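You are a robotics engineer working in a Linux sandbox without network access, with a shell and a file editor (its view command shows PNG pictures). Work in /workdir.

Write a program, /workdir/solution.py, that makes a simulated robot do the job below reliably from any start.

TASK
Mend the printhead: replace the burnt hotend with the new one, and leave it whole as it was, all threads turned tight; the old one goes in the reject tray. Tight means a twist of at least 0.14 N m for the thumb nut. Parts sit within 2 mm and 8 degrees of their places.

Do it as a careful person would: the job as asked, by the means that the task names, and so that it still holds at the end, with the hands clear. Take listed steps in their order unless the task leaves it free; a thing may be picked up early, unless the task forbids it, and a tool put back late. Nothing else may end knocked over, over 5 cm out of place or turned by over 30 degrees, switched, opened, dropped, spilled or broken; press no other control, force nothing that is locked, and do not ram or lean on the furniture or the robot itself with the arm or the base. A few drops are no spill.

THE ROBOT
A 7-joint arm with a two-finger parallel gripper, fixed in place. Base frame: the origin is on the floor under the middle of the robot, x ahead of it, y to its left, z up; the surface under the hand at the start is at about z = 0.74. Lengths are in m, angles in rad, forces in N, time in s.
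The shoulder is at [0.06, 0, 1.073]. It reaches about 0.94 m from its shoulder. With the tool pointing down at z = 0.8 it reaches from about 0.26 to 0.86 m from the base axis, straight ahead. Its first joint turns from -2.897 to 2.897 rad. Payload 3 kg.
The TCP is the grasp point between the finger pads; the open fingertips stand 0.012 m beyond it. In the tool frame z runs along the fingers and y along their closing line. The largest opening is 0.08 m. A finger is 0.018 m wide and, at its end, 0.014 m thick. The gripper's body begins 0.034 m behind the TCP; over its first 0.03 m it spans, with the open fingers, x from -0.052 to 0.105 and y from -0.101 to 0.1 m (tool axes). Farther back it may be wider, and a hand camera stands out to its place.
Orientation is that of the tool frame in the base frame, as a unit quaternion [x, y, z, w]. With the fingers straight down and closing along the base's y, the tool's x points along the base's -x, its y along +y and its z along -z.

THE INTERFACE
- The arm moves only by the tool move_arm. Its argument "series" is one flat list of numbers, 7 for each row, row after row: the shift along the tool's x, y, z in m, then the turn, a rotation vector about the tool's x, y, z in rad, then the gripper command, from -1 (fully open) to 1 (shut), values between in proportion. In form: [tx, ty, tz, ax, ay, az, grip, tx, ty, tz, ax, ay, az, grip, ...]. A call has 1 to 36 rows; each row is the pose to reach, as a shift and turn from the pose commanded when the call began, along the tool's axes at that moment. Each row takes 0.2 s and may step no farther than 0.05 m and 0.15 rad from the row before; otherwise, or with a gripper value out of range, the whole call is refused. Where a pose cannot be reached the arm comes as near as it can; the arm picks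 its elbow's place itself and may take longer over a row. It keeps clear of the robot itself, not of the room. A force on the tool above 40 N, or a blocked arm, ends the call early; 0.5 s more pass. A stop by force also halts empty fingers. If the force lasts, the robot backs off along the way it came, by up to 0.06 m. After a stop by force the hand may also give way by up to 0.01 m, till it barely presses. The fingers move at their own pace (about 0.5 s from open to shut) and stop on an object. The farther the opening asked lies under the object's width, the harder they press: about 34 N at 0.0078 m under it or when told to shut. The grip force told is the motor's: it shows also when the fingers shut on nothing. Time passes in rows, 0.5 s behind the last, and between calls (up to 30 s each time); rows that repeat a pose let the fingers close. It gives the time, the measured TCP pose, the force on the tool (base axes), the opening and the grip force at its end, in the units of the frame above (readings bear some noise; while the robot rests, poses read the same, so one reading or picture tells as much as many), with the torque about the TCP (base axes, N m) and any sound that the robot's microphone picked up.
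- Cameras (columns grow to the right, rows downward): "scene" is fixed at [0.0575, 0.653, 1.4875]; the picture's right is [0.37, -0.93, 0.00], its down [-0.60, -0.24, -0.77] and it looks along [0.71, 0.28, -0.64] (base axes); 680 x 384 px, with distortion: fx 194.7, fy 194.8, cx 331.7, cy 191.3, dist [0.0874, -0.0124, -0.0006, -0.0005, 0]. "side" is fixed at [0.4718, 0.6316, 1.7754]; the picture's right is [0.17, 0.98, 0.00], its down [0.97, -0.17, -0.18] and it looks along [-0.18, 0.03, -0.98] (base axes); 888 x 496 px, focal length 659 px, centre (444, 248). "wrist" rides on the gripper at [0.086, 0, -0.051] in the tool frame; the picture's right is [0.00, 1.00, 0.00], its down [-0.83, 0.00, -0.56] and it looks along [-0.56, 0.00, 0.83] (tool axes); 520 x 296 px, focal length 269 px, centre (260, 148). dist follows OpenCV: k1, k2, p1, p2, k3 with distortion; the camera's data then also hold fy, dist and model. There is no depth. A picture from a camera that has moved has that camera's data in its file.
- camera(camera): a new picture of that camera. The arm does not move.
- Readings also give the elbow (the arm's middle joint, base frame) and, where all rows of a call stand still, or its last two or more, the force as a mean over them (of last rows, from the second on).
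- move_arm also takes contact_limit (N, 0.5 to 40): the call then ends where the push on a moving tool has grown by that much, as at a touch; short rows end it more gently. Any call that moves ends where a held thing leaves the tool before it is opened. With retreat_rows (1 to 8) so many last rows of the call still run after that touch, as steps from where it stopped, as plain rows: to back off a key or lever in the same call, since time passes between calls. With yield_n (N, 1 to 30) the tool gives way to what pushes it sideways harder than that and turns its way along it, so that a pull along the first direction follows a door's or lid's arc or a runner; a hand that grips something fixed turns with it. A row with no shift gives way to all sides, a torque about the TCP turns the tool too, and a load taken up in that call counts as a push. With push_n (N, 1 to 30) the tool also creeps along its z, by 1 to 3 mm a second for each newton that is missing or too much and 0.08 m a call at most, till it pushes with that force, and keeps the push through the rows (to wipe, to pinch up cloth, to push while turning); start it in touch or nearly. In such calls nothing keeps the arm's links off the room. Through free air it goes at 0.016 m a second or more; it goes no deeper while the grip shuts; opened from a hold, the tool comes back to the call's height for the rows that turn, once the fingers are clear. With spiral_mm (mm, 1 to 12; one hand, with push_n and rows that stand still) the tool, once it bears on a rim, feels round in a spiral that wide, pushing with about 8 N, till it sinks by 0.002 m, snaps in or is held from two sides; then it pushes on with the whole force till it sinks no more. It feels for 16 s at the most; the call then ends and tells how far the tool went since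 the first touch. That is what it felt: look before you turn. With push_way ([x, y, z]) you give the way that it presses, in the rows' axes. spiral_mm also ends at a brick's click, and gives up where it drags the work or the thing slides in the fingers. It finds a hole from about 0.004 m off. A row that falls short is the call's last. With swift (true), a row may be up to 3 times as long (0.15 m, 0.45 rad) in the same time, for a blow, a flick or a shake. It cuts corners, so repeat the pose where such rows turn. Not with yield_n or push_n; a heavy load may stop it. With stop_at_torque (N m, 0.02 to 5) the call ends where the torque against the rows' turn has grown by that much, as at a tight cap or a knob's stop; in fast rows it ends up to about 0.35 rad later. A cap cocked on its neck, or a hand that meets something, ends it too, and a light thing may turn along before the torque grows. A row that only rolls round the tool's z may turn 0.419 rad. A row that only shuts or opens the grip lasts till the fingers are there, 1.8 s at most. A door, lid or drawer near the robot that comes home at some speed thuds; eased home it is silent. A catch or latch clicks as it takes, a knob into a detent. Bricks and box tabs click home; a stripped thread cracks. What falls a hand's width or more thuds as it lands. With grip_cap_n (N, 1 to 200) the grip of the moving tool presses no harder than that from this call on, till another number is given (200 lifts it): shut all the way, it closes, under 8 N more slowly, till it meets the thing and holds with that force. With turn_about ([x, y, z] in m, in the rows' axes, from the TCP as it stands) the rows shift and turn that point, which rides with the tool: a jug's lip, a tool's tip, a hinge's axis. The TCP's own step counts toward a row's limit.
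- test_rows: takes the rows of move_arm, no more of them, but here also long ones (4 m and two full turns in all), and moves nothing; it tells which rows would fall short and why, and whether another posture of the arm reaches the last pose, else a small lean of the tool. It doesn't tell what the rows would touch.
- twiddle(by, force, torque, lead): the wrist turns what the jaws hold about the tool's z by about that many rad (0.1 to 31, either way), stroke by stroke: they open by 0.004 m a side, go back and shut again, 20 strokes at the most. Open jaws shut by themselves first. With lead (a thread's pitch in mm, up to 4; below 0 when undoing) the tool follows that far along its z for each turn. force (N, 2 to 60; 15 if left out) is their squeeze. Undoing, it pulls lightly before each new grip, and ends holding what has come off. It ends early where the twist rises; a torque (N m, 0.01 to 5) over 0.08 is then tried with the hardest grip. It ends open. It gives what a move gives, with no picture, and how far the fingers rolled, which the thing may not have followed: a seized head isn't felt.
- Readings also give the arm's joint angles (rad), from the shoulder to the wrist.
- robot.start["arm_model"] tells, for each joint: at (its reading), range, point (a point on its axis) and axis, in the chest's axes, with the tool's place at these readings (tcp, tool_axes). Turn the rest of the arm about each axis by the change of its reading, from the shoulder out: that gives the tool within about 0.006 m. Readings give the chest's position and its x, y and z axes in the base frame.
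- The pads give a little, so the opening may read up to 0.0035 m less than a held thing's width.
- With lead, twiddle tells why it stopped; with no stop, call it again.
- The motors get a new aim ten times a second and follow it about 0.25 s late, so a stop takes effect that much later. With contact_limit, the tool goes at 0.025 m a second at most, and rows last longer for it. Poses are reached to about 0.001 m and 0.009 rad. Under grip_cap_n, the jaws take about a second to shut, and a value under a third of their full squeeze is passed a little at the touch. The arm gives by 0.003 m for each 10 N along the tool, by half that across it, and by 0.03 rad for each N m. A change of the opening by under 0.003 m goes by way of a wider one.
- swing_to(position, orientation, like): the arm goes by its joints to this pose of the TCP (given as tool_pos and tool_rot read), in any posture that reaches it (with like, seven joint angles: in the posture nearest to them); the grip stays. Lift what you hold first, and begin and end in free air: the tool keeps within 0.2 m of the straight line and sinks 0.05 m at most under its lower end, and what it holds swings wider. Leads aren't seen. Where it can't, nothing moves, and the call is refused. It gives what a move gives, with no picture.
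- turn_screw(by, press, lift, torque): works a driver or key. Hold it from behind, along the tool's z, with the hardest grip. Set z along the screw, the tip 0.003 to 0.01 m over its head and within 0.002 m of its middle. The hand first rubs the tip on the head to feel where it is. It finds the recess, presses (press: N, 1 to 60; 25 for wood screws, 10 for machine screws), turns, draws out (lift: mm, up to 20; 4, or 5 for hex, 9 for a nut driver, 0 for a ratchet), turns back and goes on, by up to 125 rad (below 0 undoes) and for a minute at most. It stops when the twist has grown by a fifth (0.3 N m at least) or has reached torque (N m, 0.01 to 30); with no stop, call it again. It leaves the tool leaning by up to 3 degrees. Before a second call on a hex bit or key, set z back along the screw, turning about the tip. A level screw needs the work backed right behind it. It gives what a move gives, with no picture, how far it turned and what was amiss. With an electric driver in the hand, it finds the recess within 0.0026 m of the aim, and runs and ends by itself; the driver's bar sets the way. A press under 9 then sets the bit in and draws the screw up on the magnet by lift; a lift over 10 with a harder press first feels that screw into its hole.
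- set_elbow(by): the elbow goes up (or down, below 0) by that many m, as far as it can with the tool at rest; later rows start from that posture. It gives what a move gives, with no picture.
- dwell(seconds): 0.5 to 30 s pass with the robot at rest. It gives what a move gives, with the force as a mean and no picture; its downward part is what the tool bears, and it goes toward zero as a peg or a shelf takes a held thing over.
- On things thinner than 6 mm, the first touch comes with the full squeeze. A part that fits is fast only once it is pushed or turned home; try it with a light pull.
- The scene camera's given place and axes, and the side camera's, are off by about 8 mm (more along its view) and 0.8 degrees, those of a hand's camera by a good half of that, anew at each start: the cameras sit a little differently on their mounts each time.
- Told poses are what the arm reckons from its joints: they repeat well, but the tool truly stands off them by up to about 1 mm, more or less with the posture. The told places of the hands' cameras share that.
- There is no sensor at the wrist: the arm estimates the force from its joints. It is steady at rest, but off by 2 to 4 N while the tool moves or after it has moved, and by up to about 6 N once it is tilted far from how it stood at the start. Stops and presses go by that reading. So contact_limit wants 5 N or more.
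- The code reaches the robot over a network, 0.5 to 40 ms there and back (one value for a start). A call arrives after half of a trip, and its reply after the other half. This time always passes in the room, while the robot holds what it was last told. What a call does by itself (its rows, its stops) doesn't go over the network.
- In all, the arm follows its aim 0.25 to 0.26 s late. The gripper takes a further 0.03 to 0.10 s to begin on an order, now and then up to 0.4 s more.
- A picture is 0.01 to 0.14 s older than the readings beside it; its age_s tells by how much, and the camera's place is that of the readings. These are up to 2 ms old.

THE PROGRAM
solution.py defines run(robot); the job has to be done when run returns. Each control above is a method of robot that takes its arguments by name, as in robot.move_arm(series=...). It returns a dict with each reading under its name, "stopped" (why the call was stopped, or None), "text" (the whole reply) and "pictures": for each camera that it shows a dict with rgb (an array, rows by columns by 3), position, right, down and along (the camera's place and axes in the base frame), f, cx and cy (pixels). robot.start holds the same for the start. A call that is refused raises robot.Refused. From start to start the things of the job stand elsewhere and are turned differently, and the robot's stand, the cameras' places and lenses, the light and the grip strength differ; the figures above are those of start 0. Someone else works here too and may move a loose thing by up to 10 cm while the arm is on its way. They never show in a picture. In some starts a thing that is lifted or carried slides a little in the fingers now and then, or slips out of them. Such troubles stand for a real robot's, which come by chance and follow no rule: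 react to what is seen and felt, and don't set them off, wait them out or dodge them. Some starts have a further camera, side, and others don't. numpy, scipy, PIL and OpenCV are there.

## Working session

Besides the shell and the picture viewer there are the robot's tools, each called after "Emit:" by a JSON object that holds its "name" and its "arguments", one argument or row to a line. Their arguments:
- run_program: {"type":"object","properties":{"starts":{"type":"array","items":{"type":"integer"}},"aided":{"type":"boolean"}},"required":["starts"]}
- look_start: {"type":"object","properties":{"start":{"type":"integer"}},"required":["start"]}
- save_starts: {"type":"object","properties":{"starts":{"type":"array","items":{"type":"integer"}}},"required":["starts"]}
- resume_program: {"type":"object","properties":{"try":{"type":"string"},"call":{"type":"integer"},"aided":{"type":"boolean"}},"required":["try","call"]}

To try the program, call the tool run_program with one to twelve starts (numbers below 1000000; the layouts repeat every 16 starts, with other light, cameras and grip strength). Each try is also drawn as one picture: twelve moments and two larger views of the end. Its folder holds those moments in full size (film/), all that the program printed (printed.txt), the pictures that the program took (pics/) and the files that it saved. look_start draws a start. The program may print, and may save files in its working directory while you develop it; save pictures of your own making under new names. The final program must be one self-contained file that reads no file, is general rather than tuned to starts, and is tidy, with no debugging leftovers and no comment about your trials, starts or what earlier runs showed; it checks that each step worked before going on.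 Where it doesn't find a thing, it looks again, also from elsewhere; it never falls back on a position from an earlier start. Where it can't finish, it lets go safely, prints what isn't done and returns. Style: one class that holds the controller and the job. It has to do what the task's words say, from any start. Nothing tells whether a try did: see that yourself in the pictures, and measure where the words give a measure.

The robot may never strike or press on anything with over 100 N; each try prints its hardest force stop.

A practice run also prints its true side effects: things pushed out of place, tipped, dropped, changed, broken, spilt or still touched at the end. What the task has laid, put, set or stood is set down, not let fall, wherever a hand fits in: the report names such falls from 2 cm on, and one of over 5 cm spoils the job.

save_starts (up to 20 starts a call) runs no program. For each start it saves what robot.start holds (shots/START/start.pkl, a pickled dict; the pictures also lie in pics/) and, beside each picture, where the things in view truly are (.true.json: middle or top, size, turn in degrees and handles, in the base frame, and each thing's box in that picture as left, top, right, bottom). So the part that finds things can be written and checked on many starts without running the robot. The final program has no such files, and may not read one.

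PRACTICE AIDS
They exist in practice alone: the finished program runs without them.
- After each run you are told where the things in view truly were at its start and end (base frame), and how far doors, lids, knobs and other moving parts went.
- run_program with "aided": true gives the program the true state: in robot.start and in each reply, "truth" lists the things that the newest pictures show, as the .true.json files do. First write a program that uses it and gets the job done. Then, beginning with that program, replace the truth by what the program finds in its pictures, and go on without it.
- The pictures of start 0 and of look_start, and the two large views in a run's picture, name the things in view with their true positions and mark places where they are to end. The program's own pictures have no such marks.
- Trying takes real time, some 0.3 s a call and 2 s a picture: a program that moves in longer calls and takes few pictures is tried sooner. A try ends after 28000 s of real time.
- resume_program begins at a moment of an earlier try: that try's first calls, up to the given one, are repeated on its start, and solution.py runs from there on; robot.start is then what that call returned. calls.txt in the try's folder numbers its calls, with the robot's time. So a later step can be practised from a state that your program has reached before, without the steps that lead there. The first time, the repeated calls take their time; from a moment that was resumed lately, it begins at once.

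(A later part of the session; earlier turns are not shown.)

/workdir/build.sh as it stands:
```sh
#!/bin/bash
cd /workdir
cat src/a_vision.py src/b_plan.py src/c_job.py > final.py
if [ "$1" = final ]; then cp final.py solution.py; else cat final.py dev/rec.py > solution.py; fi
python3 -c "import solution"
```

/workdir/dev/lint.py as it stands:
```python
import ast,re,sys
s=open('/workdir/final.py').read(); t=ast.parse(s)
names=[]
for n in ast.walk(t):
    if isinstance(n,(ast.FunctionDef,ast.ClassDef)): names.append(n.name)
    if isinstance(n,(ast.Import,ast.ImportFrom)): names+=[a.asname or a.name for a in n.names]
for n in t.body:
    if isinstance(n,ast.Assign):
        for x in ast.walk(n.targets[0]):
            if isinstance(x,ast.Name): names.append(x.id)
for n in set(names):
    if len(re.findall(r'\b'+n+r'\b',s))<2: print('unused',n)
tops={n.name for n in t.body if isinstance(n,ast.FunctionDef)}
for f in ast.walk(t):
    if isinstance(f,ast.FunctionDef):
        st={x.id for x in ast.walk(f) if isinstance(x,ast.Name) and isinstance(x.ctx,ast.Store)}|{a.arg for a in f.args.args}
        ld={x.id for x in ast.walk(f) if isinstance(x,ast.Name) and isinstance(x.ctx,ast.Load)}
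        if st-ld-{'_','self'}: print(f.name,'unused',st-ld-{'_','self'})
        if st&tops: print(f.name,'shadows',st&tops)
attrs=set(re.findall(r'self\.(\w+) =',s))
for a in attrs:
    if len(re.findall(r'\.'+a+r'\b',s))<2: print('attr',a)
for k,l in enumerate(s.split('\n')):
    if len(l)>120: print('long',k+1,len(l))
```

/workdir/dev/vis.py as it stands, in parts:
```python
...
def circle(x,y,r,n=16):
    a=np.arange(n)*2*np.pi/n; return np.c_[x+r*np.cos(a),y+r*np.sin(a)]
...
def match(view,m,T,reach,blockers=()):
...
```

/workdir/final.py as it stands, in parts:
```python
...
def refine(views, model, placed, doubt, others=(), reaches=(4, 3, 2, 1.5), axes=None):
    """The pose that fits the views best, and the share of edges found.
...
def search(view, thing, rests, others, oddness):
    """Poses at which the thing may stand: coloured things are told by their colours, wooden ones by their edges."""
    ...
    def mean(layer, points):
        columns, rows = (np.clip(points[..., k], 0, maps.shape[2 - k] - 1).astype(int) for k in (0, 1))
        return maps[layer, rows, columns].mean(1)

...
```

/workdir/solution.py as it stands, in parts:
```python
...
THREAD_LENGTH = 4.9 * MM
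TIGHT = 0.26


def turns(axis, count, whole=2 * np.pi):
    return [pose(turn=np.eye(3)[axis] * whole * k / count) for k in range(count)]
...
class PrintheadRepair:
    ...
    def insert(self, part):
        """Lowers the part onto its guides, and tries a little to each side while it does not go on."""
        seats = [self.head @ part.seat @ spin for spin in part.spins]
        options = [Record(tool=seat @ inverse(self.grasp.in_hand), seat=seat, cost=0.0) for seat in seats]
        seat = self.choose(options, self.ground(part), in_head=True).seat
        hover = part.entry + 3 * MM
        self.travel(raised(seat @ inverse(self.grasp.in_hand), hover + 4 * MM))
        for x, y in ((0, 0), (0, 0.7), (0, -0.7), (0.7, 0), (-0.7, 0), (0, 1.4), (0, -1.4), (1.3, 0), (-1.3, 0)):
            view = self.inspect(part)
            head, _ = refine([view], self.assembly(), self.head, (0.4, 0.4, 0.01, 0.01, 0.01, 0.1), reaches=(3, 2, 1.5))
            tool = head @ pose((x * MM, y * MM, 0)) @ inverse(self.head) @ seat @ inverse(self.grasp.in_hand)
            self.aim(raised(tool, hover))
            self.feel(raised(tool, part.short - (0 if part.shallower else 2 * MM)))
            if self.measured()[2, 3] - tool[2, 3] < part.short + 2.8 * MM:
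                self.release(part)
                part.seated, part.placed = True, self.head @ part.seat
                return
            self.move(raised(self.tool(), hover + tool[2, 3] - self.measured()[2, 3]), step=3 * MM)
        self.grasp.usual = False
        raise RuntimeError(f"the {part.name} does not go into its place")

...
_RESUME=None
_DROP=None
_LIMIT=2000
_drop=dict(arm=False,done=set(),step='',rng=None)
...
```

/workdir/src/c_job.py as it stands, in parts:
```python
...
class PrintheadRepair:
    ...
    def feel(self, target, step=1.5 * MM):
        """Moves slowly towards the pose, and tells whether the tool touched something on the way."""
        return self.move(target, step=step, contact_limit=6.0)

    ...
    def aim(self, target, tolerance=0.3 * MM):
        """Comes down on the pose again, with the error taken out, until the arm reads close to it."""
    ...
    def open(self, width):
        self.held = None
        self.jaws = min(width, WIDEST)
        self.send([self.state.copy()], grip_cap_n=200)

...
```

```bash
cd /workdir && cat > dev/t22.py <<'EOF'
import glob,re,sys,numpy as np
OFF=((0, 0), (0, 0.7), (0, -0.7), (0.7, 0), (-0.7, 0), (0, 1.4), (0, -1.4), (1.3, 0), (-1.3, 0))
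if len(sys.argv)>2: OFF=eval(sys.argv[2])
D={}
for d in sorted(glob.glob('/workdir/runs/'+sys.argv[1])):
    L=open(d+'/trace.txt').read().split('\n'); cur=None
    for k,l in enumerate(L):
        m=re.search(r'> insert\((.*?)\)',l)
        if m: cur=m.group(1).split()[0]; n=0; continue
        if re.match(r'\s*(>|====|!)',l): cur=None
        if not cur: continue
        if 'refine()' in l: ref=np.array(eval(re.search(r'pose\((\[.*?\])',l).group(1)))[:2]
        if ' aim(' in l: ae=np.array(eval(re.search(r'err (\[.*?\])',l).group(1)))[:2]; yaw=float(re.search(r'yaw (\S+)',l).group(1))
        if ' feel(' in l:
            fe=np.array(eval(re.search(r'err (\[.*?\])',l).group(1)))[:2]
            ok=bool(re.match(r'\s*> (press|tighten)',L[k+1]))
            if not('start122' in d and cur=='cowl'): D.setdefault(cur,[]).append((ok,n,*OFF[n],*ref,*ae,*fe,yaw))
            n+=1
import cv2
ims=[]
for c,v in D.items():
    v=np.array(v); ok=v[:,0]>0
    print(c,len(v),'first ok %d/%d'%((ok&(v[:,1]==0)).sum(),(v[:,1]==0).sum()),'refine',v[:,4:6].mean(0).round(2),v[:,4:6].std(0).round(2),'aim',v[:,6:8].mean(0).round(2),v[:,6:8].std(0).round(2),'feel(fail)',v[~ok,8:10].mean(0).round(2),'feel(ok)',v[ok,8:10].mean(0).round(2),'yaws',np.unique((v[:,10]/30).round()*30))
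    row=[]
    for P in (v[:,2:4]+np.where(ok[:,None],v[:,6:8],v[:,8:10]),v[:,2:4]+v[:,4:6]+np.where(ok[:,None],v[:,6:8],v[:,8:10])):
        im=np.full((240,240,3),255,np.uint8)
        for g in range(-2,3): cv2.line(im,(120+50*g,0),(120+50*g,240),(200,)*3 if g else (0,0,0)); cv2.line(im,(0,120+50*g),(240,120+50*g),(200,)*3 if g else (0,0,0))
        for p,o in zip(P,ok): cv2.circle(im,(int(120+50*p[0]),int(120-50*p[1])),3,(0,160,0) if o else (0,0,255),-1)
        cv2.putText(im,c,(3,15),0,0.5,(0,0,0)); row.append(im)
    ims.append(np.vstack(row))
cv2.imwrite('pics/a.png',np.hstack(ims))
EOF
python3 dev/t22.py "02[2567]*"
```

```text
new 67 first ok 33/43 refine [0.06 0.1 ] [0.19 0.16] aim [-0.04  0.01] [0.41 0.38] feel(fail) [-0.04  0.29] feel(ok) [-0.08  0.32] yaws [-90.  90.]
clamp 46 first ok 37/40 refine [-0.05 -0.05] [0.28 0.17] aim [-0.04  0.06] [0.32 0.3 ] feel(fail) [0.33 0.23] feel(ok) [0.05 0.15] yaws [-180.    0.  180.]
fan 94 first ok 27/40 refine [0.12 0.27] [0.17 0.17] aim [-0.04  0.03] [0.33 0.32] feel(fail) [-0.06  0.36] feel(ok) [ 0.01 -0.03] yaws [90.]
cowl 79 first ok 26/40 refine [0.12 0.28] [0.18 0.15] aim [-0.01  0.01] [0.32 0.35] feel(fail) [-0.08  0.39] feel(ok) [-0.07  0.17] yaws [90.]
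rear 62 first ok 31/40 refine [0.06 0.53] [0.24 0.22] aim [ 0.03 -0.02] [0.38 0.34] feel(fail) [-0.09  0.3 ] feel(ok) [-0.05 -0.31] yaws [-120.  -90.   90.  120.]
front 60 first ok 26/38 refine [-0.12  0.62] [0.23 0.22] aim [-0.04  0.02] [0.35 0.33] feel(fail) [-0.08  0.44] feel(ok) [ 0.17 -0.32] yaws [ 90. 120.]
```

View /workdir/pics/a.png

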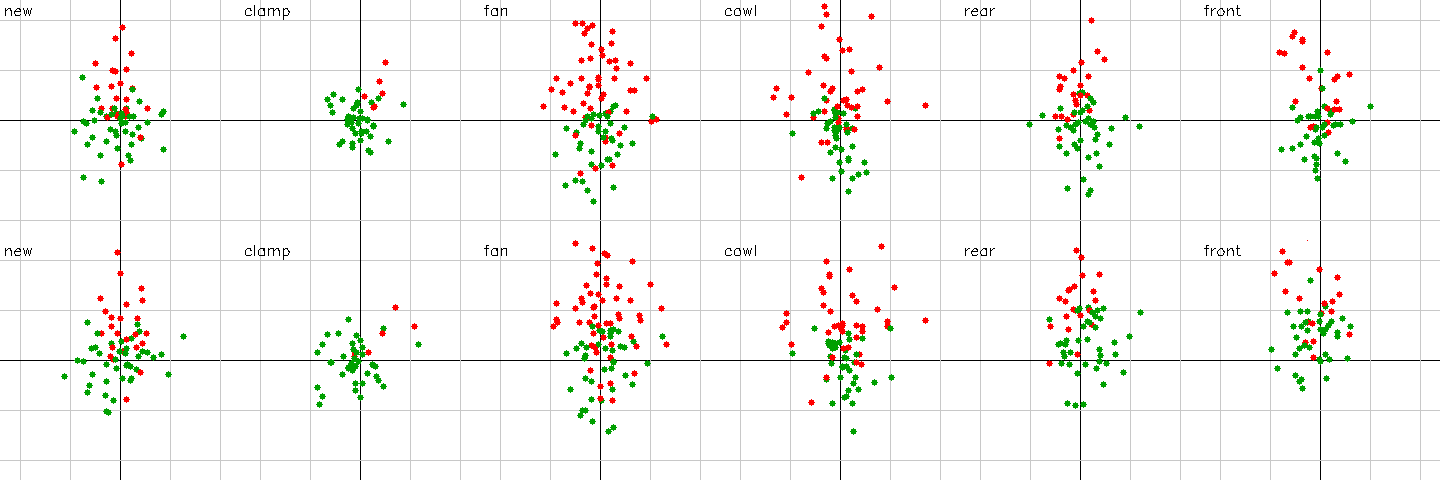

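```bash
cd /workdir && cat > /tmp/e.py <<'EOF'
from dev.ed import *
sub(C,[('''        for x, y in ((0, 0), (0, 0.7), (0, -0.7), (0.7, 0), (-0.7, 0), (0, 1.4), (0, -1.4), (1.3, 0), (-1.3, 0)):
''','''        for x, y in AIMS:
''')])
sub(B,[('''TIGHT = 0.26
''','''TIGHT = 0.26
# Where a part is offered to its guides, one after the other, in mm from its seat as the camera sees it.
AIMS = [(0, -0.6), (0, -1.3), (0, 0.1), (0.7, -0.6), (-0.7, -0.6), (0, -2.0), (0, 0.8), (1.3, -0.6), (-1.3, -0.6)]
''')])
EOF
python3 /tmp/e.py && ./build.sh && python3 dev/lint.py; sed -i "s/^_DROP=None/_DROP=dict(p=0.28,steps=['take off','fit','put'],seed=3)/; s/^_LIMIT=2000/_LIMIT=2600/" solution.py; grep -n "^_DROP\|^_LIMIT" solution.py
```

```text
unused __init__
1851:_DROP=dict(p=0.28,steps=['take off','fit','put'],seed=3)
1852:_LIMIT=2600
```

Emit:
{"name": "run_program", "arguments": {
  "starts": [128,129,131,132,133,134,136,137,138,139,140,142]
}}

```text
start 128: the program ran to its end; ended at 1355 s after 792 calls; force stops 0; side effects: none; picture: runs/028_start128/film.png
truly, at the start (base frame, m): new hotend middle [0.261, 0.703, 0.751], turned 60.0 degrees; hotend clamp middle [0.42, 0.646, 0.783], turned -45.0 degrees; cooling fan middle [0.4, 0.627, 0.792], turned -45.0 degrees; slatted cowl middle [0.405, 0.631, 0.791], turned -45.0 degrees; thumb nut middle [0.397, 0.673, 0.8], turned -45.0 degrees; thumb nut middle [0.414, 0.591, 0.8], turned -45.0 degrees; head tray top [0.531, 0.504, 0.744], turned -148.0 degrees
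truly, at the end (base frame, m): new hotend middle [0.405, 0.631, 0.776], turned -45.0 degrees; hotend clamp middle [0.42, 0.646, 0.783], turned -45.0 degrees; cooling fan middle [0.4, 0.627, 0.792], turned -45.0 degrees; slatted cowl middle [0.405, 0.632, 0.791], turned -45.0 degrees; thumb nut middle [0.397, 0.673, 0.8], turned -112.0 degrees; thumb nut middle [0.414, 0.591, 0.8], turned -19.0 degrees; burnt hotend middle [0.534, 0.505, 0.755], turned -15.0 degrees; head tray top [0.531, 0.504, 0.744], turned -148.0 degrees; reject tray middle [0.531, 0.504, 0.752], turned -148.0 degrees; planet gear middle [0.605, 0.414, 0.747], turned -11.0 degrees; planet gear middle [0.668, 0.371, 0.747], turned -28.0 degrees; ring gear middle [0.76, 0.456, 0.747], turned -45.0 degrees; planet gear middle [0.711, 0.308, 0.747], turned -45.0 degrees; hotend rest middle [0.3, 0.76, 0.752], turned -34.0 degrees; printhead leaflet middle [0.516, 0.88, 0.873], turned -59.0 degrees; post cap middle [0.873, 0.414, 0.747], turned -45.0 degrees
(injected drop of new hotend )
Trying to fit the new hotend: the new hotend slipped out of the fingers
(injected drop of cowl )
Trying to fit the cowl: the cowl slipped out of the fingers
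(injected drop of rear thumb nut )
Trying to fit the rear thumb nut: the rear thumb nut slipped out of the fingers
(injected drop of front thumb nut )
Trying to fit the front thumb nut: the front thumb nut slipped out of the fingers
The printhead is mended.

start 129: the program ran to its end; ended at 1286 s after 769 calls; force stops 0; side effects: none; picture: runs/028_start129/film.png
truly, at the start (base frame, m): new hotend middle [0.187, 0.521, 0.751], turned -39.0 degrees; hotend clamp middle [0.385, 0.54, 0.783], turned -45.0 degrees; cooling fan middle [0.365, 0.52, 0.792], turned -45.0 degrees; slatted cowl middle [0.37, 0.525, 0.791], turned -45.0 degrees; thumb nut middle [0.361, 0.566, 0.8], turned -45.0 degrees; thumb nut middle [0.378, 0.484, 0.8], turned -45.0 degrees; head tray top [0.499, 0.502, 0.744], turned -114.0 degrees; levelling knob middle [-0.175, 0.479, 0.747], turned 45.0 degrees; levelling knob middle [-0.235, 0.419, 0.747], turned 45.0 degrees; levelling knob middle [-0.231, 0.535, 0.747], turned 45.0 degrees; levelling knob middle [-0.291, 0.475, 0.747], turned 45.0 degrees; hotend rest middle [0.243, 0.446, 0.752], turned -63.0 degrees; rail wheel middle [-0.246, 0.628, 0.745], turned 45.0 degrees; rail wheel middle [-0.285, 0.589, 0.745], turned 45.0 degrees; rail wheel middle [-0.324, 0.55, 0.745], turned 45.0 degrees; rail wheel middle [-0.363, 0.511, 0.745], turned 45.0 degrees
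truly, at the end (base frame, m): new hotend middle [0.369, 0.524, 0.776], turned 135.0 degrees; hotend clamp middle [0.385, 0.54, 0.783], turned -45.0 degrees; cooling fan middle [0.365, 0.521, 0.792], turned -45.0 degrees; slatted cowl middle [0.37, 0.525, 0.791], turned -45.0 degrees; thumb nut middle [0.361, 0.566, 0.8], turned 171.0 degrees; thumb nut middle [0.378, 0.484, 0.8], turned 177.0 degrees; burnt hotend middle [0.5, 0.503, 0.755], turned -75.0 degrees; head tray top [0.499, 0.503, 0.744], turned -114.0 degrees; reject tray middle [0.499, 0.503, 0.752], turned -114.0 degrees; planet gear middle [0.569, 0.308, 0.747], turned -11.0 degrees; printhead leaflet middle [0.639, 0.718, 0.873], turned -33.0 degrees; hotend rest middle [0.243, 0.446, 0.752], turned -63.0 degrees; planet gear middle [0.633, 0.265, 0.747], turned -28.0 degrees; ring gear middle [0.725, 0.35, 0.747], turned -45.0 degrees; planet gear middle [0.675, 0.201, 0.747], turned -45.0 degrees
(injected drop of clamp )
Trying to take off the clamp: the clamp slipped out of the fingers
solution.py:1813: UserWarning: Gimbal lock detected. Setting third angle to zero since it is not possible to uniquely determine all angles.
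  _p('  '*_depth[0]+f'{name}({s if not pre else ""}) = {_f(r)}{extra}'+(f' pic {_n[1]-1}' if name in('look','inspect','confirm') else ''))
Trying to take off the clamp: the fingers met something on the way in
Trying to fit the fan: the fingers missed the fan
Trying to fit the front thumb nut: the front thumb nut slipped out of the fingers
Trying to fit the front thumb nut: the front thumb nut slipped out of the fingers
Trying to fit the front thumb nut: the front thumb nut slipped out of the fingers
The printhead is mended.

start 131: the program ran to its end; ended at 1395 s after 827 calls; force stops 0; side effects: none; picture: runs/028_start131/film.png
truly, at the start (base frame, m): new hotend middle [0.342, 0.773, 0.751], turned 175.0 degrees; hotend clamp middle [0.526, 0.611, 0.783], turned -45.0 degrees; cooling fan middle [0.506, 0.591, 0.792], turned -45.0 degrees; slatted cowl middle [0.511, 0.596, 0.791], turned -45.0 degrees; thumb nut middle [0.503, 0.637, 0.8], turned -45.0 degrees; thumb nut middle [0.52, 0.555, 0.8], turned -45.0 degrees; head tray top [0.516, 0.413, 0.744], turned -49.0 degrees; levelling knob middle [-0.033, 0.549, 0.747], turned 45.0 degrees; heated bed plate middle [-0.318, 0.445, 0.758], turned 45.0 degrees
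truly, at the end (base frame, m): new hotend middle [0.51, 0.596, 0.776], turned 135.0 degrees; hotend clamp middle [0.526, 0.611, 0.783], turned -45.0 degrees; cooling fan middle [0.507, 0.591, 0.792], turned -45.0 degrees; slatted cowl middle [0.511, 0.597, 0.791], turned -45.0 degrees; thumb nut middle [0.503, 0.637, 0.8], turned -168.0 degrees; thumb nut middle [0.52, 0.555, 0.8], turned 117.0 degrees; burnt hotend middle [0.517, 0.413, 0.755], turned -45.0 degrees; head tray top [0.516, 0.413, 0.744], turned -49.0 degrees; reject tray middle [0.516, 0.413, 0.752], turned -49.0 degrees; planet gear middle [0.711, 0.378, 0.747], turned -11.0 degrees; planet gear middle [0.774, 0.336, 0.747], turned -28.0 degrees; planet gear middle [0.817, 0.272, 0.747], turned -45.0 degrees; hotend rest middle [0.45, 0.756, 0.752], turned -55.0 degrees; ring gear middle [0.866, 0.421, 0.747], turned -45.0 degrees
(injected drop of rear thumb nut )
Trying to take off the rear thumb nut: the rear thumb nut slipped out of the fingers
(injected drop of new hotend )
Trying to fit the new hotend: the new hotend slipped out of the fingers
Trying to fit the new hotend: the new hotend does not go into its place
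(injected drop of front thumb nut )
Trying to fit the front thumb nut: the front thumb nut slipped out of the fingers
The printhead is mended.

start 132: the program ran to its end; ended at 1117 s after 674 calls; force stops 0; side effects: none; picture: runs/028_start132/film.png
truly, at the start (base frame, m): new hotend middle [0.366, 0.689, 0.752], turned -55.0 degrees; hotend clamp middle [0.455, 0.682, 0.783], turned -45.0 degrees; cooling fan middle [0.436, 0.662, 0.792], turned -45.0 degrees; slatted cowl middle [0.441, 0.667, 0.791], turned -45.0 degrees; thumb nut middle [0.432, 0.708, 0.8], turned -45.0 degrees; thumb nut middle [0.449, 0.626, 0.8], turned -45.0 degrees; head tray top [0.51, 0.538, 0.744], turned -67.0 degrees
truly, at the end (base frame, m): new hotend middle [0.44, 0.667, 0.776], turned -45.0 degrees; hotend clamp middle [0.456, 0.682, 0.783], turned -45.0 degrees; cooling fan middle [0.436, 0.662, 0.792], turned -45.0 degrees; slatted cowl middle [0.441, 0.667, 0.791], turned -45.0 degrees; thumb nut middle [0.432, 0.708, 0.8], turned 105.0 degrees; thumb nut middle [0.449, 0.626, 0.8], turned 140.0 degrees; burnt hotend middle [0.511, 0.539, 0.755], turned -105.0 degrees; head tray top [0.511, 0.538, 0.744], turned -67.0 degrees; reject tray middle [0.511, 0.538, 0.752], turned -67.0 degrees; planet gear middle [0.64, 0.449, 0.747], turned -11.0 degrees; planet gear middle [0.704, 0.407, 0.747], turned -28.0 degrees; ring gear middle [0.795, 0.491, 0.747], turned -45.0 degrees; planet gear middle [0.746, 0.343, 0.747], turned -45.0 degrees; printhead leaflet middle [0.652, 0.844, 0.873], turned -37.0 degrees; hotend rest middle [0.315, 0.781, 0.752], turned -45.0 degrees
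(injected drop of fan )
Trying to take off the fan: the fan slipped out of the fingers
(injected drop of fan )
Trying to fit the fan: the fan slipped out of the fingers
The printhead is mended.

start 133: the program ran to its end; ended at 1107 s after 670 calls; force stops 0; side effects: none; picture: runs/028_start133/film.png
truly, at the start (base frame, m): new hotend middle [0.874, 0.33, 0.751], turned -148.0 degrees; hotend clamp middle [0.804, 0.16, 0.783], turned -90.0 degrees; cooling fan middle [0.776, 0.16, 0.792], turned -90.0 degrees; slatted cowl middle [0.783, 0.16, 0.791], turned -90.0 degrees; thumb nut middle [0.806, 0.195, 0.8], turned -90.0 degrees; thumb nut middle [0.76, 0.125, 0.8], turned -90.0 degrees; head tray top [0.727, 0.032, 0.744], turned -102.0 degrees; levelling knob middle [0.365, 0.512, 0.747], turned 0.0 degrees; levelling knob middle [0.28, 0.512, 0.747], turned 0.0 degrees; levelling knob middle [0.365, 0.592, 0.747], turned 0.0 degrees; levelling knob middle [0.28, 0.592, 0.747], turned 0.0 degrees; rail wheel middle [0.365, 0.668, 0.745], turned 0.0 degrees; rail wheel middle [0.42, 0.668, 0.745], turned 0.0 degrees
truly, at the end (base frame, m): new hotend middle [0.782, 0.16, 0.776], turned -90.0 degrees; hotend clamp middle [0.804, 0.16, 0.783], turned -90.0 degrees; cooling fan middle [0.776, 0.16, 0.792], turned -90.0 degrees; slatted cowl middle [0.783, 0.16, 0.791], turned -90.0 degrees; thumb nut middle [0.806, 0.195, 0.8], turned 108.0 degrees; thumb nut middle [0.76, 0.125, 0.8], turned 76.0 degrees; burnt hotend middle [0.728, 0.032, 0.755], turned -60.0 degrees; head tray top [0.728, 0.032, 0.744], turned -102.0 degrees; reject tray middle [0.728, 0.032, 0.752], turned -102.0 degrees; planet gear middle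 [0.77, -0.135, 0.747], turned -56.0 degrees; planet gear middle [0.785, -0.21, 0.747], turned -73.0 degrees; hotend rest middle [0.775, 0.33, 0.752], turned -90.0 degrees; ring gear middle [0.91, -0.215, 0.747], turned -90.0 degrees; planet gear middle [0.77, -0.285, 0.747], turned -90.0 degrees; printhead leaflet middle [1.106, 0.126, 0.873], turned -71.0 degrees
(injected drop of cowl )
Trying to take off the cowl: the cowl slipped out of the fingers
(injected drop of clamp )
Trying to take off the clamp: the clamp slipped out of the fingers
The printhead is mended.

start 134: the program ran to its end; ended at 1260 s after 765 calls; force stops 0; side effects: none; picture: runs/028_start134/film.png
truly, at the start (base frame, m): new hotend middle [0.627, 0.149, 0.751], turned 176.0 degrees; hotend clamp middle [0.754, 0.01, 0.783], turned -90.0 degrees; cooling fan middle [0.726, 0.01, 0.792], turned -90.0 degrees; slatted cowl middle [0.733, 0.01, 0.791], turned -90.0 degrees; thumb nut middle [0.756, 0.045, 0.8], turned -90.0 degrees; thumb nut middle [0.71, -0.025, 0.8], turned -90.0 degrees; head tray top [0.602, -0.005, 0.744], turned -46.0 degrees; levelling knob middle [0.315, 0.362, 0.747], turned 0.0 degrees; levelling knob middle [0.23, 0.362, 0.747], turned 0.0 degrees; levelling knob middle [0.315, 0.442, 0.747], turned 0.0 degrees; levelling knob middle [0.23, 0.442, 0.747], turned 0.0 degrees; rail wheel middle [0.37, 0.518, 0.745], turned 0.0 degrees; rail wheel middle [0.315, 0.518, 0.745], turned 0.0 degrees; rail wheel middle [0.26, 0.518, 0.745], turned 0.0 degrees
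truly, at the end (base frame, m): new hotend middle [0.733, 0.01, 0.776], turned -90.0 degrees; hotend clamp middle [0.754, 0.01, 0.783], turned -90.0 degrees; cooling fan middle [0.726, 0.01, 0.792], turned -90.0 degrees; slatted cowl middle [0.734, 0.01, 0.791], turned -90.0 degrees; thumb nut middle [0.756, 0.045, 0.8], turned 139.0 degrees; thumb nut middle [0.71, -0.025, 0.8], turned 108.0 degrees; burnt hotend middle [0.601, 0.0, 0.755], turned -60.0 degrees; head tray top [0.602, -0.004, 0.744], turned -46.0 degrees; reject tray middle [0.602, -0.004, 0.752], turned -46.0 degrees; hotend rest middle [0.725, 0.18, 0.752], turned -90.0 degrees; printhead leaflet middle [0.925, 0.045, 0.873], turned -84.0 degrees; planet gear middle [0.72, -0.285, 0.747], turned -56.0 degrees; planet gear middle [0.735, -0.36, 0.747], turned -73.0 degrees
(injected drop of rear thumb nut )
Trying to take off the rear thumb nut: the held thing left the tool
Trying to take off the rear thumb nut: something is in the way under the rear thumb nut
Trying to take off the rear thumb nut: something is in the way under the rear thumb nut
Trying to take off the rear thumb nut: something is in the way under the rear thumb nut
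Trying to take off the rear thumb nut: something is in the way under the rear thumb nut
Trying to take off the rear thumb nut: something is in the way under the rear thumb nut
(injected drop of clamp )
Trying to take off the clamp: the clamp slipped out of the fingers
(injected drop of cowl )
Trying to fit the cowl: the cowl slipped out of the fingers
Trying to fit the rear thumb nut: the rear thumb nut is not where it was
(injected drop of front thumb nut )
Trying to fit the front thumb nut: the front thumb nut slipped out of the fingers
The printhead is mended.

start 136: the program ran to its end; ended at 1461 s after 828 calls; force stops 0; side effects: none; picture: runs/028_start136/film.png
truly, at the start (base frame, m): new hotend middle [0.47, 0.567, 0.751], turned 88.0 degrees; hotend clamp middle [0.385, 0.54, 0.783], turned -45.0 degrees; cooling fan middle [0.365, 0.521, 0.792], turned -45.0 degrees; slatted cowl middle [0.37, 0.525, 0.791], turned -45.0 degrees; thumb nut middle [0.361, 0.566, 0.8], turned -45.0 degrees; thumb nut middle [0.378, 0.484, 0.8], turned -45.0 degrees; head tray top [0.506, 0.419, 0.744], turned -175.0 degrees; levelling knob middle [-0.175, 0.479, 0.747], turned 45.0 degrees; levelling knob middle [-0.231, 0.535, 0.747], turned 45.0 degrees; rail wheel middle [-0.246, 0.628, 0.745], turned 45.0 degrees; hotend rest middle [0.244, 0.64, 0.752], turned -45.0 degrees
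truly, at the end (base frame, m): new hotend middle [0.369, 0.525, 0.776], turned -45.0 degrees; hotend clamp middle [0.385, 0.54, 0.783], turned 135.0 degrees; cooling fan middle [0.365, 0.521, 0.792], turned -45.0 degrees; slatted cowl middle [0.37, 0.525, 0.791], turned -45.0 degrees; thumb nut middle [0.361, 0.566, 0.8], turned 160.0 degrees; thumb nut middle [0.378, 0.484, 0.8], turned -173.0 degrees; burnt hotend middle [0.507, 0.421, 0.755], turned -45.0 degrees; head tray top [0.506, 0.419, 0.744], turned -175.0 degrees; reject tray middle [0.506, 0.419, 0.752], turned -175.0 degrees; planet gear middle [0.569, 0.308, 0.747], turned -11.0 degrees; planet gear middle [0.633, 0.265, 0.747], turned -28.0 degrees; ring gear middle [0.725, 0.35, 0.747], turned -45.0 degrees; planet gear middle [0.675, 0.202, 0.747], turned -45.0 degrees; printhead leaflet middle [0.517, 0.731, 0.873], turned -46.0 degrees; hotend rest middle [0.244, 0.64, 0.752], turned -45.0 degrees; post cap middle [0.838, 0.308, 0.747], turned -45.0 degrees
(injected drop of clamp )
Trying to take off the clamp: the clamp slipped out of the fingers
(injected drop of cowl )
Trying to fit the cowl: the cowl slipped out of the fingers
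(injected drop of front thumb nut )
Trying to fit the front thumb nut: the front thumb nut slipped out of the fingers
The printhead is mended.

start 137: the program ran to its end; ended at 1093 s after 663 calls; force stops 0; side effects: none; picture: runs/028_start137/film.png
truly, at the start (base frame, m): new hotend middle [0.347, 0.53, 0.751], turned -3.0 degrees; hotend clamp middle [0.42, 0.646, 0.783], turned -45.0 degrees; cooling fan middle [0.4, 0.627, 0.792], turned -45.0 degrees; slatted cowl middle [0.405, 0.631, 0.791], turned -45.0 degrees; thumb nut middle [0.397, 0.673, 0.8], turned -45.0 degrees; thumb nut middle [0.414, 0.591, 0.8], turned -45.0 degrees; head tray top [0.549, 0.551, 0.744], turned -75.0 degrees; planet gear middle [0.605, 0.414, 0.747], turned -11.0 degrees; planet gear middle [0.668, 0.371, 0.747], turned -28.0 degrees; planet gear middle [0.711, 0.308, 0.747], turned -45.0 degrees
truly, at the end (base frame, m): new hotend middle [0.404, 0.631, 0.776], turned -45.0 degrees; hotend clamp middle [0.42, 0.646, 0.783], turned -45.0 degrees; cooling fan middle [0.4, 0.627, 0.792], turned -45.0 degrees; slatted cowl middle [0.405, 0.632, 0.791], turned -45.0 degrees; thumb nut middle [0.397, 0.673, 0.8], turned 163.0 degrees; thumb nut middle [0.414, 0.591, 0.8], turned -123.0 degrees; burnt hotend middle [0.548, 0.552, 0.755], turned 166.0 degrees; head tray top [0.549, 0.551, 0.744], turned -75.0 degrees; reject tray middle [0.549, 0.551, 0.752], turned -75.0 degrees; planet gear middle [0.605, 0.414, 0.747], turned -11.0 degrees; planet gear middle [0.668, 0.371, 0.747], turned -28.0 degrees; ring gear middle [0.76, 0.456, 0.747], turned -45.0 degrees; planet gear middle [0.711, 0.308, 0.747], turned -45.0 degrees; printhead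 leaflet middle [0.61, 0.892, 0.873], turned -35.0 degrees; hotend rest middle [0.279, 0.746, 0.752], turned -45.0 degrees; post cap middle [0.873, 0.414, 0.747], turned -45.0 degrees
(injected drop of front thumb nut )
Trying to take off the front thumb nut: the front thumb nut slipped out of the fingers
(injected drop of burnt hotend )
Trying to put the burnt hotend in the reject tray: the burnt hotend slipped out of the fingers
The printhead is mended.

start 138: the program ran to its end; ended at 1119 s after 676 calls; force stops 0; side effects: none; picture: runs/028_start138/film.png
truly, at the start (base frame, m): new hotend middle [0.331, 0.591, 0.761], turned -10.0 degrees; hotend clamp middle [0.526, 0.611, 0.783], turned -45.0 degrees; cooling fan middle [0.506, 0.591, 0.792], turned -45.0 degrees; slatted cowl middle [0.511, 0.596, 0.791], turned -45.0 degrees; thumb nut middle [0.503, 0.637, 0.8], turned -45.0 degrees; thumb nut middle [0.52, 0.555, 0.8], turned -45.0 degrees; head tray top [0.599, 0.464, 0.744], turned -53.0 degrees
truly, at the end (base frame, m): new hotend middle [0.511, 0.596, 0.776], turned -45.0 degrees; hotend clamp middle [0.526, 0.611, 0.783], turned -45.0 degrees; cooling fan middle [0.506, 0.592, 0.792], turned -45.0 degrees; slatted cowl middle [0.511, 0.597, 0.791], turned -45.0 degrees; thumb nut middle [0.503, 0.637, 0.8], turned 156.0 degrees; thumb nut middle [0.52, 0.555, 0.8], turned 155.0 degrees; burnt hotend middle [0.6, 0.465, 0.755], turned -45.0 degrees; head tray top [0.6, 0.464, 0.744], turned -53.0 degrees; reject tray middle [0.6, 0.464, 0.752], turned -53.0 degrees; planet gear middle [0.711, 0.378, 0.747], turned -11.0 degrees; planet gear middle [0.774, 0.336, 0.747], turned -28.0 degrees; ring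 gear middle [0.866, 0.421, 0.747], turned -45.0 degrees; planet gear middle [0.817, 0.272, 0.747], turned -45.0 degrees; hotend rest middle [0.335, 0.606, 0.752], turned -12.0 degrees; printhead leaflet middle [0.86, 0.773, 0.873], turned -39.0 degrees
(injected drop of rear thumb nut )
Trying to take off the rear thumb nut: the held thing left the tool
(injected drop of clamp )
Trying to take off the clamp: the clamp slipped out of the fingers
(injected drop of burnt hotend )
Trying to put the burnt hotend in the reject tray: the burnt hotend slipped out of the fingers
Trying to fit the clamp: the fingers missed the clamp
The printhead is mended.

start 139: the program ran to its end; ended at 1757 s after 967 calls; force stops 0; side effects: none; picture: runs/028_start139/film.png
truly, at the start (base frame, m): new hotend middle [0.269, 0.708, 0.752], turned -148.0 degrees; hotend clamp middle [0.385, 0.682, 0.783], turned -45.0 degrees; cooling fan middle [0.365, 0.662, 0.792], turned -45.0 degrees; slatted cowl middle [0.37, 0.667, 0.791], turned -45.0 degrees; thumb nut middle [0.361, 0.708, 0.8], turned -45.0 degrees; thumb nut middle [0.378, 0.626, 0.8], turned -45.0 degrees; head tray top [0.399, 0.532, 0.744], turned -166.0 degrees; planet gear middle [0.569, 0.449, 0.747], turned -11.0 degrees; planet gear middle [0.633, 0.407, 0.747], turned -28.0 degrees; planet gear middle [0.675, 0.343, 0.747], turned -45.0 degrees; reject tray middle [0.399, 0.532, 0.752], turned -166.0 degrees
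truly, at the end (base frame, m): new hotend middle [0.369, 0.667, 0.776], turned -45.0 degrees; hotend clamp middle [0.385, 0.682, 0.783], turned -45.0 degrees; cooling fan middle [0.365, 0.662, 0.792], turned -135.0 degrees; slatted cowl middle [0.37, 0.667, 0.791], turned -45.0 degrees; thumb nut middle [0.361, 0.708, 0.8], turned -134.0 degrees; thumb nut middle [0.378, 0.626, 0.8], turned -88.0 degrees; burnt hotend middle [0.399, 0.526, 0.755], turned -15.0 degrees; head tray top [0.4, 0.527, 0.744], turned -165.0 degrees; reject tray middle [0.4, 0.527, 0.752], turned -165.0 degrees; planet gear middle [0.569, 0.449, 0.747], turned -11.0 degrees; planet gear middle [0.633, 0.407, 0.747], turned -28.0 degrees; hotend rest middle [0.19, 0.716, 0.752], turned -57.0 degrees; planet gear middle [0.675, 0.343, 0.747], turned -45.0 degrees; ring gear middle [0.725, 0.492, 0.747], turned -45.0 degrees
(injected drop of front thumb nut )
Trying to take off the front thumb nut: the front thumb nut slipped out of the fingers
(injected drop of rear thumb nut )
Trying to take off the rear thumb nut: the rear thumb nut slipped out of the fingers
(injected drop of fan )
Trying to take off the fan: the fan slipped out of the fingers
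(injected drop of fan )
Trying to fit the fan: the fan slipped out of the fingers
Trying to fit the fan: something is in the way under the fan
(injected drop of cowl )
Trying to fit the cowl: the cowl slipped out of the fingers
Trying to fit the rear thumb nut: the rear thumb nut is not where it was
The printhead is mended.

start 140: the program ran to its end; ended at 851 s after 398 calls; force stops 0; side effects: none; picture: runs/028_start140/film.png
truly, at the start (base frame, m): new hotend middle [0.216, 0.476, 0.751], turned -115.0 degrees; hotend clamp middle [0.42, 0.576, 0.783], turned -45.0 degrees; cooling fan middle [0.4, 0.556, 0.792], turned -45.0 degrees; slatted cowl middle [0.405, 0.561, 0.791], turned -45.0 degrees; thumb nut middle [0.397, 0.602, 0.8], turned -45.0 degrees; thumb nut middle [0.414, 0.52, 0.8], turned -45.0 degrees; head tray top [0.478, 0.388, 0.744], turned -28.0 degrees; reject tray middle [0.478, 0.388, 0.752], turned -28.0 degrees; hotend rest middle [0.21, 0.564, 0.752], turned -47.0 degrees
truly, at the end (base frame, m): new hotend middle [0.216, 0.476, 0.751], turned -115.0 degrees; hotend clamp middle [0.42, 0.576, 0.783], turned -45.0 degrees; cooling fan middle [0.4, 0.556, 0.792], turned -45.0 degrees; slatted cowl middle [0.405, 0.561, 0.791], turned -45.0 degrees; thumb nut middle [0.397, 0.602, 0.8], turned -45.0 degrees; thumb nut middle [0.12, 0.187, 0.056], turned 54.0 degrees; burnt hotend middle [0.405, 0.56, 0.776], turned -45.0 degrees; head tray top [0.478, 0.388, 0.744], turned -28.0 degrees; reject tray middle [0.478, 0.388, 0.752], turned -28.0 degrees; printhead leaflet middle [0.565, 0.743, 0.873], turned -35.0 degrees; hotend rest middle [0.21, 0.564, 0.752], turned -47.0 degrees; planet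 gear middle [0.605, 0.343, 0.747], turned -11.0 degrees; planet gear middle [0.668, 0.3, 0.747], turned -28.0 degrees; ring gear middle [0.76, 0.385, 0.747], turned -45.0 degrees; planet gear middle [0.711, 0.237, 0.747], turned -45.0 degrees
(injected drop of front thumb nut )
Trying to take off the front thumb nut: the front thumb nut slipped out of the fingers
Trying to take off the front thumb nut: the front thumb nut is not in sight
Trying to take off the front thumb nut: the front thumb nut is not in sight
Trying to take off the front thumb nut: the front thumb nut is not in sight
Trying to take off the front thumb nut: the front thumb nut is not in sight
Trying to take off the front thumb nut: the front thumb nut is not in sight
Trying to take off the front thumb nut: the front thumb nut is not in sight
Trying to take off the front thumb nut: the front thumb nut is not in sight
Not done: take off the front thumb nut; take off the rear thumb nut; take off the cowl; take off the fan; take off the clamp; put the burnt hotend in the reject tray; fit the new hotend; fit the clamp; fit the fan; fit the cowl; fit the rear thumb nut; fit the front thumb nut; check the reject tray

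start 142: the program ran to its end; ended at 1189 s after 721 calls; force stops 0; side effects: none; picture: runs/028_start142/film.png
truly, at the start (base frame, m): new hotend middle [0.289, 0.693, 0.751], turned -132.0 degrees; hotend clamp middle [0.42, 0.646, 0.783], turned -45.0 degrees; cooling fan middle [0.4, 0.627, 0.792], turned -45.0 degrees; slatted cowl middle [0.405, 0.631, 0.791], turned -45.0 degrees; thumb nut middle [0.397, 0.673, 0.8], turned -45.0 degrees; thumb nut middle [0.414, 0.591, 0.8], turned -45.0 degrees; head tray top [0.554, 0.618, 0.744], turned 139.0 degrees; hotend rest middle [0.204, 0.667, 0.752], turned -23.0 degrees
truly, at the end (base frame, m): new hotend middle [0.404, 0.631, 0.776], turned -45.0 degrees; hotend clamp middle [0.42, 0.646, 0.783], turned -45.0 degrees; cooling fan middle [0.4, 0.627, 0.792], turned -45.0 degrees; slatted cowl middle [0.406, 0.632, 0.791], turned -45.0 degrees; thumb nut middle [0.397, 0.673, 0.8], turned -174.0 degrees; thumb nut middle [0.414, 0.591, 0.8], turned 146.0 degrees; burnt hotend middle [0.546, 0.614, 0.755], turned 106.0 degrees; head tray top [0.554, 0.618, 0.744], turned 139.0 degrees; reject tray middle [0.554, 0.618, 0.752], turned 139.0 degrees; printhead leaflet middle [0.717, 0.772, 0.873], turned -48.0 degrees; planet gear middle [0.605, 0.414, 0.747], turned -11.0 degrees; planet gear middle [0.668, 0.371, 0.747], turned -28.0 degrees; ring gear middle [0.76, 0.456, 0.747], turned -45.0 degrees; hotend rest middle [0.204, 0.667, 0.752], turned -23.0 degrees; planet gear middle [0.711, 0.308, 0.747], turned -45.0 degrees; post cap middle [0.873, 0.414, 0.747], turned -45.0 degrees
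(injected drop of rear thumb nut )
Trying to take off the rear thumb nut: the held thing left the tool
(injected drop of cowl )
Trying to take off the cowl: the cowl slipped out of the fingers
(injected drop of burnt hotend )
Trying to put the burnt hotend in the reject tray: the burnt hotend slipped out of the fingers
(injected drop of clamp )
Trying to fit the clamp: the clamp slipped out of the fingers
(injected drop of fan )
Trying to fit the fan: the fan slipped out of the fingers
The printhead is mended.
```

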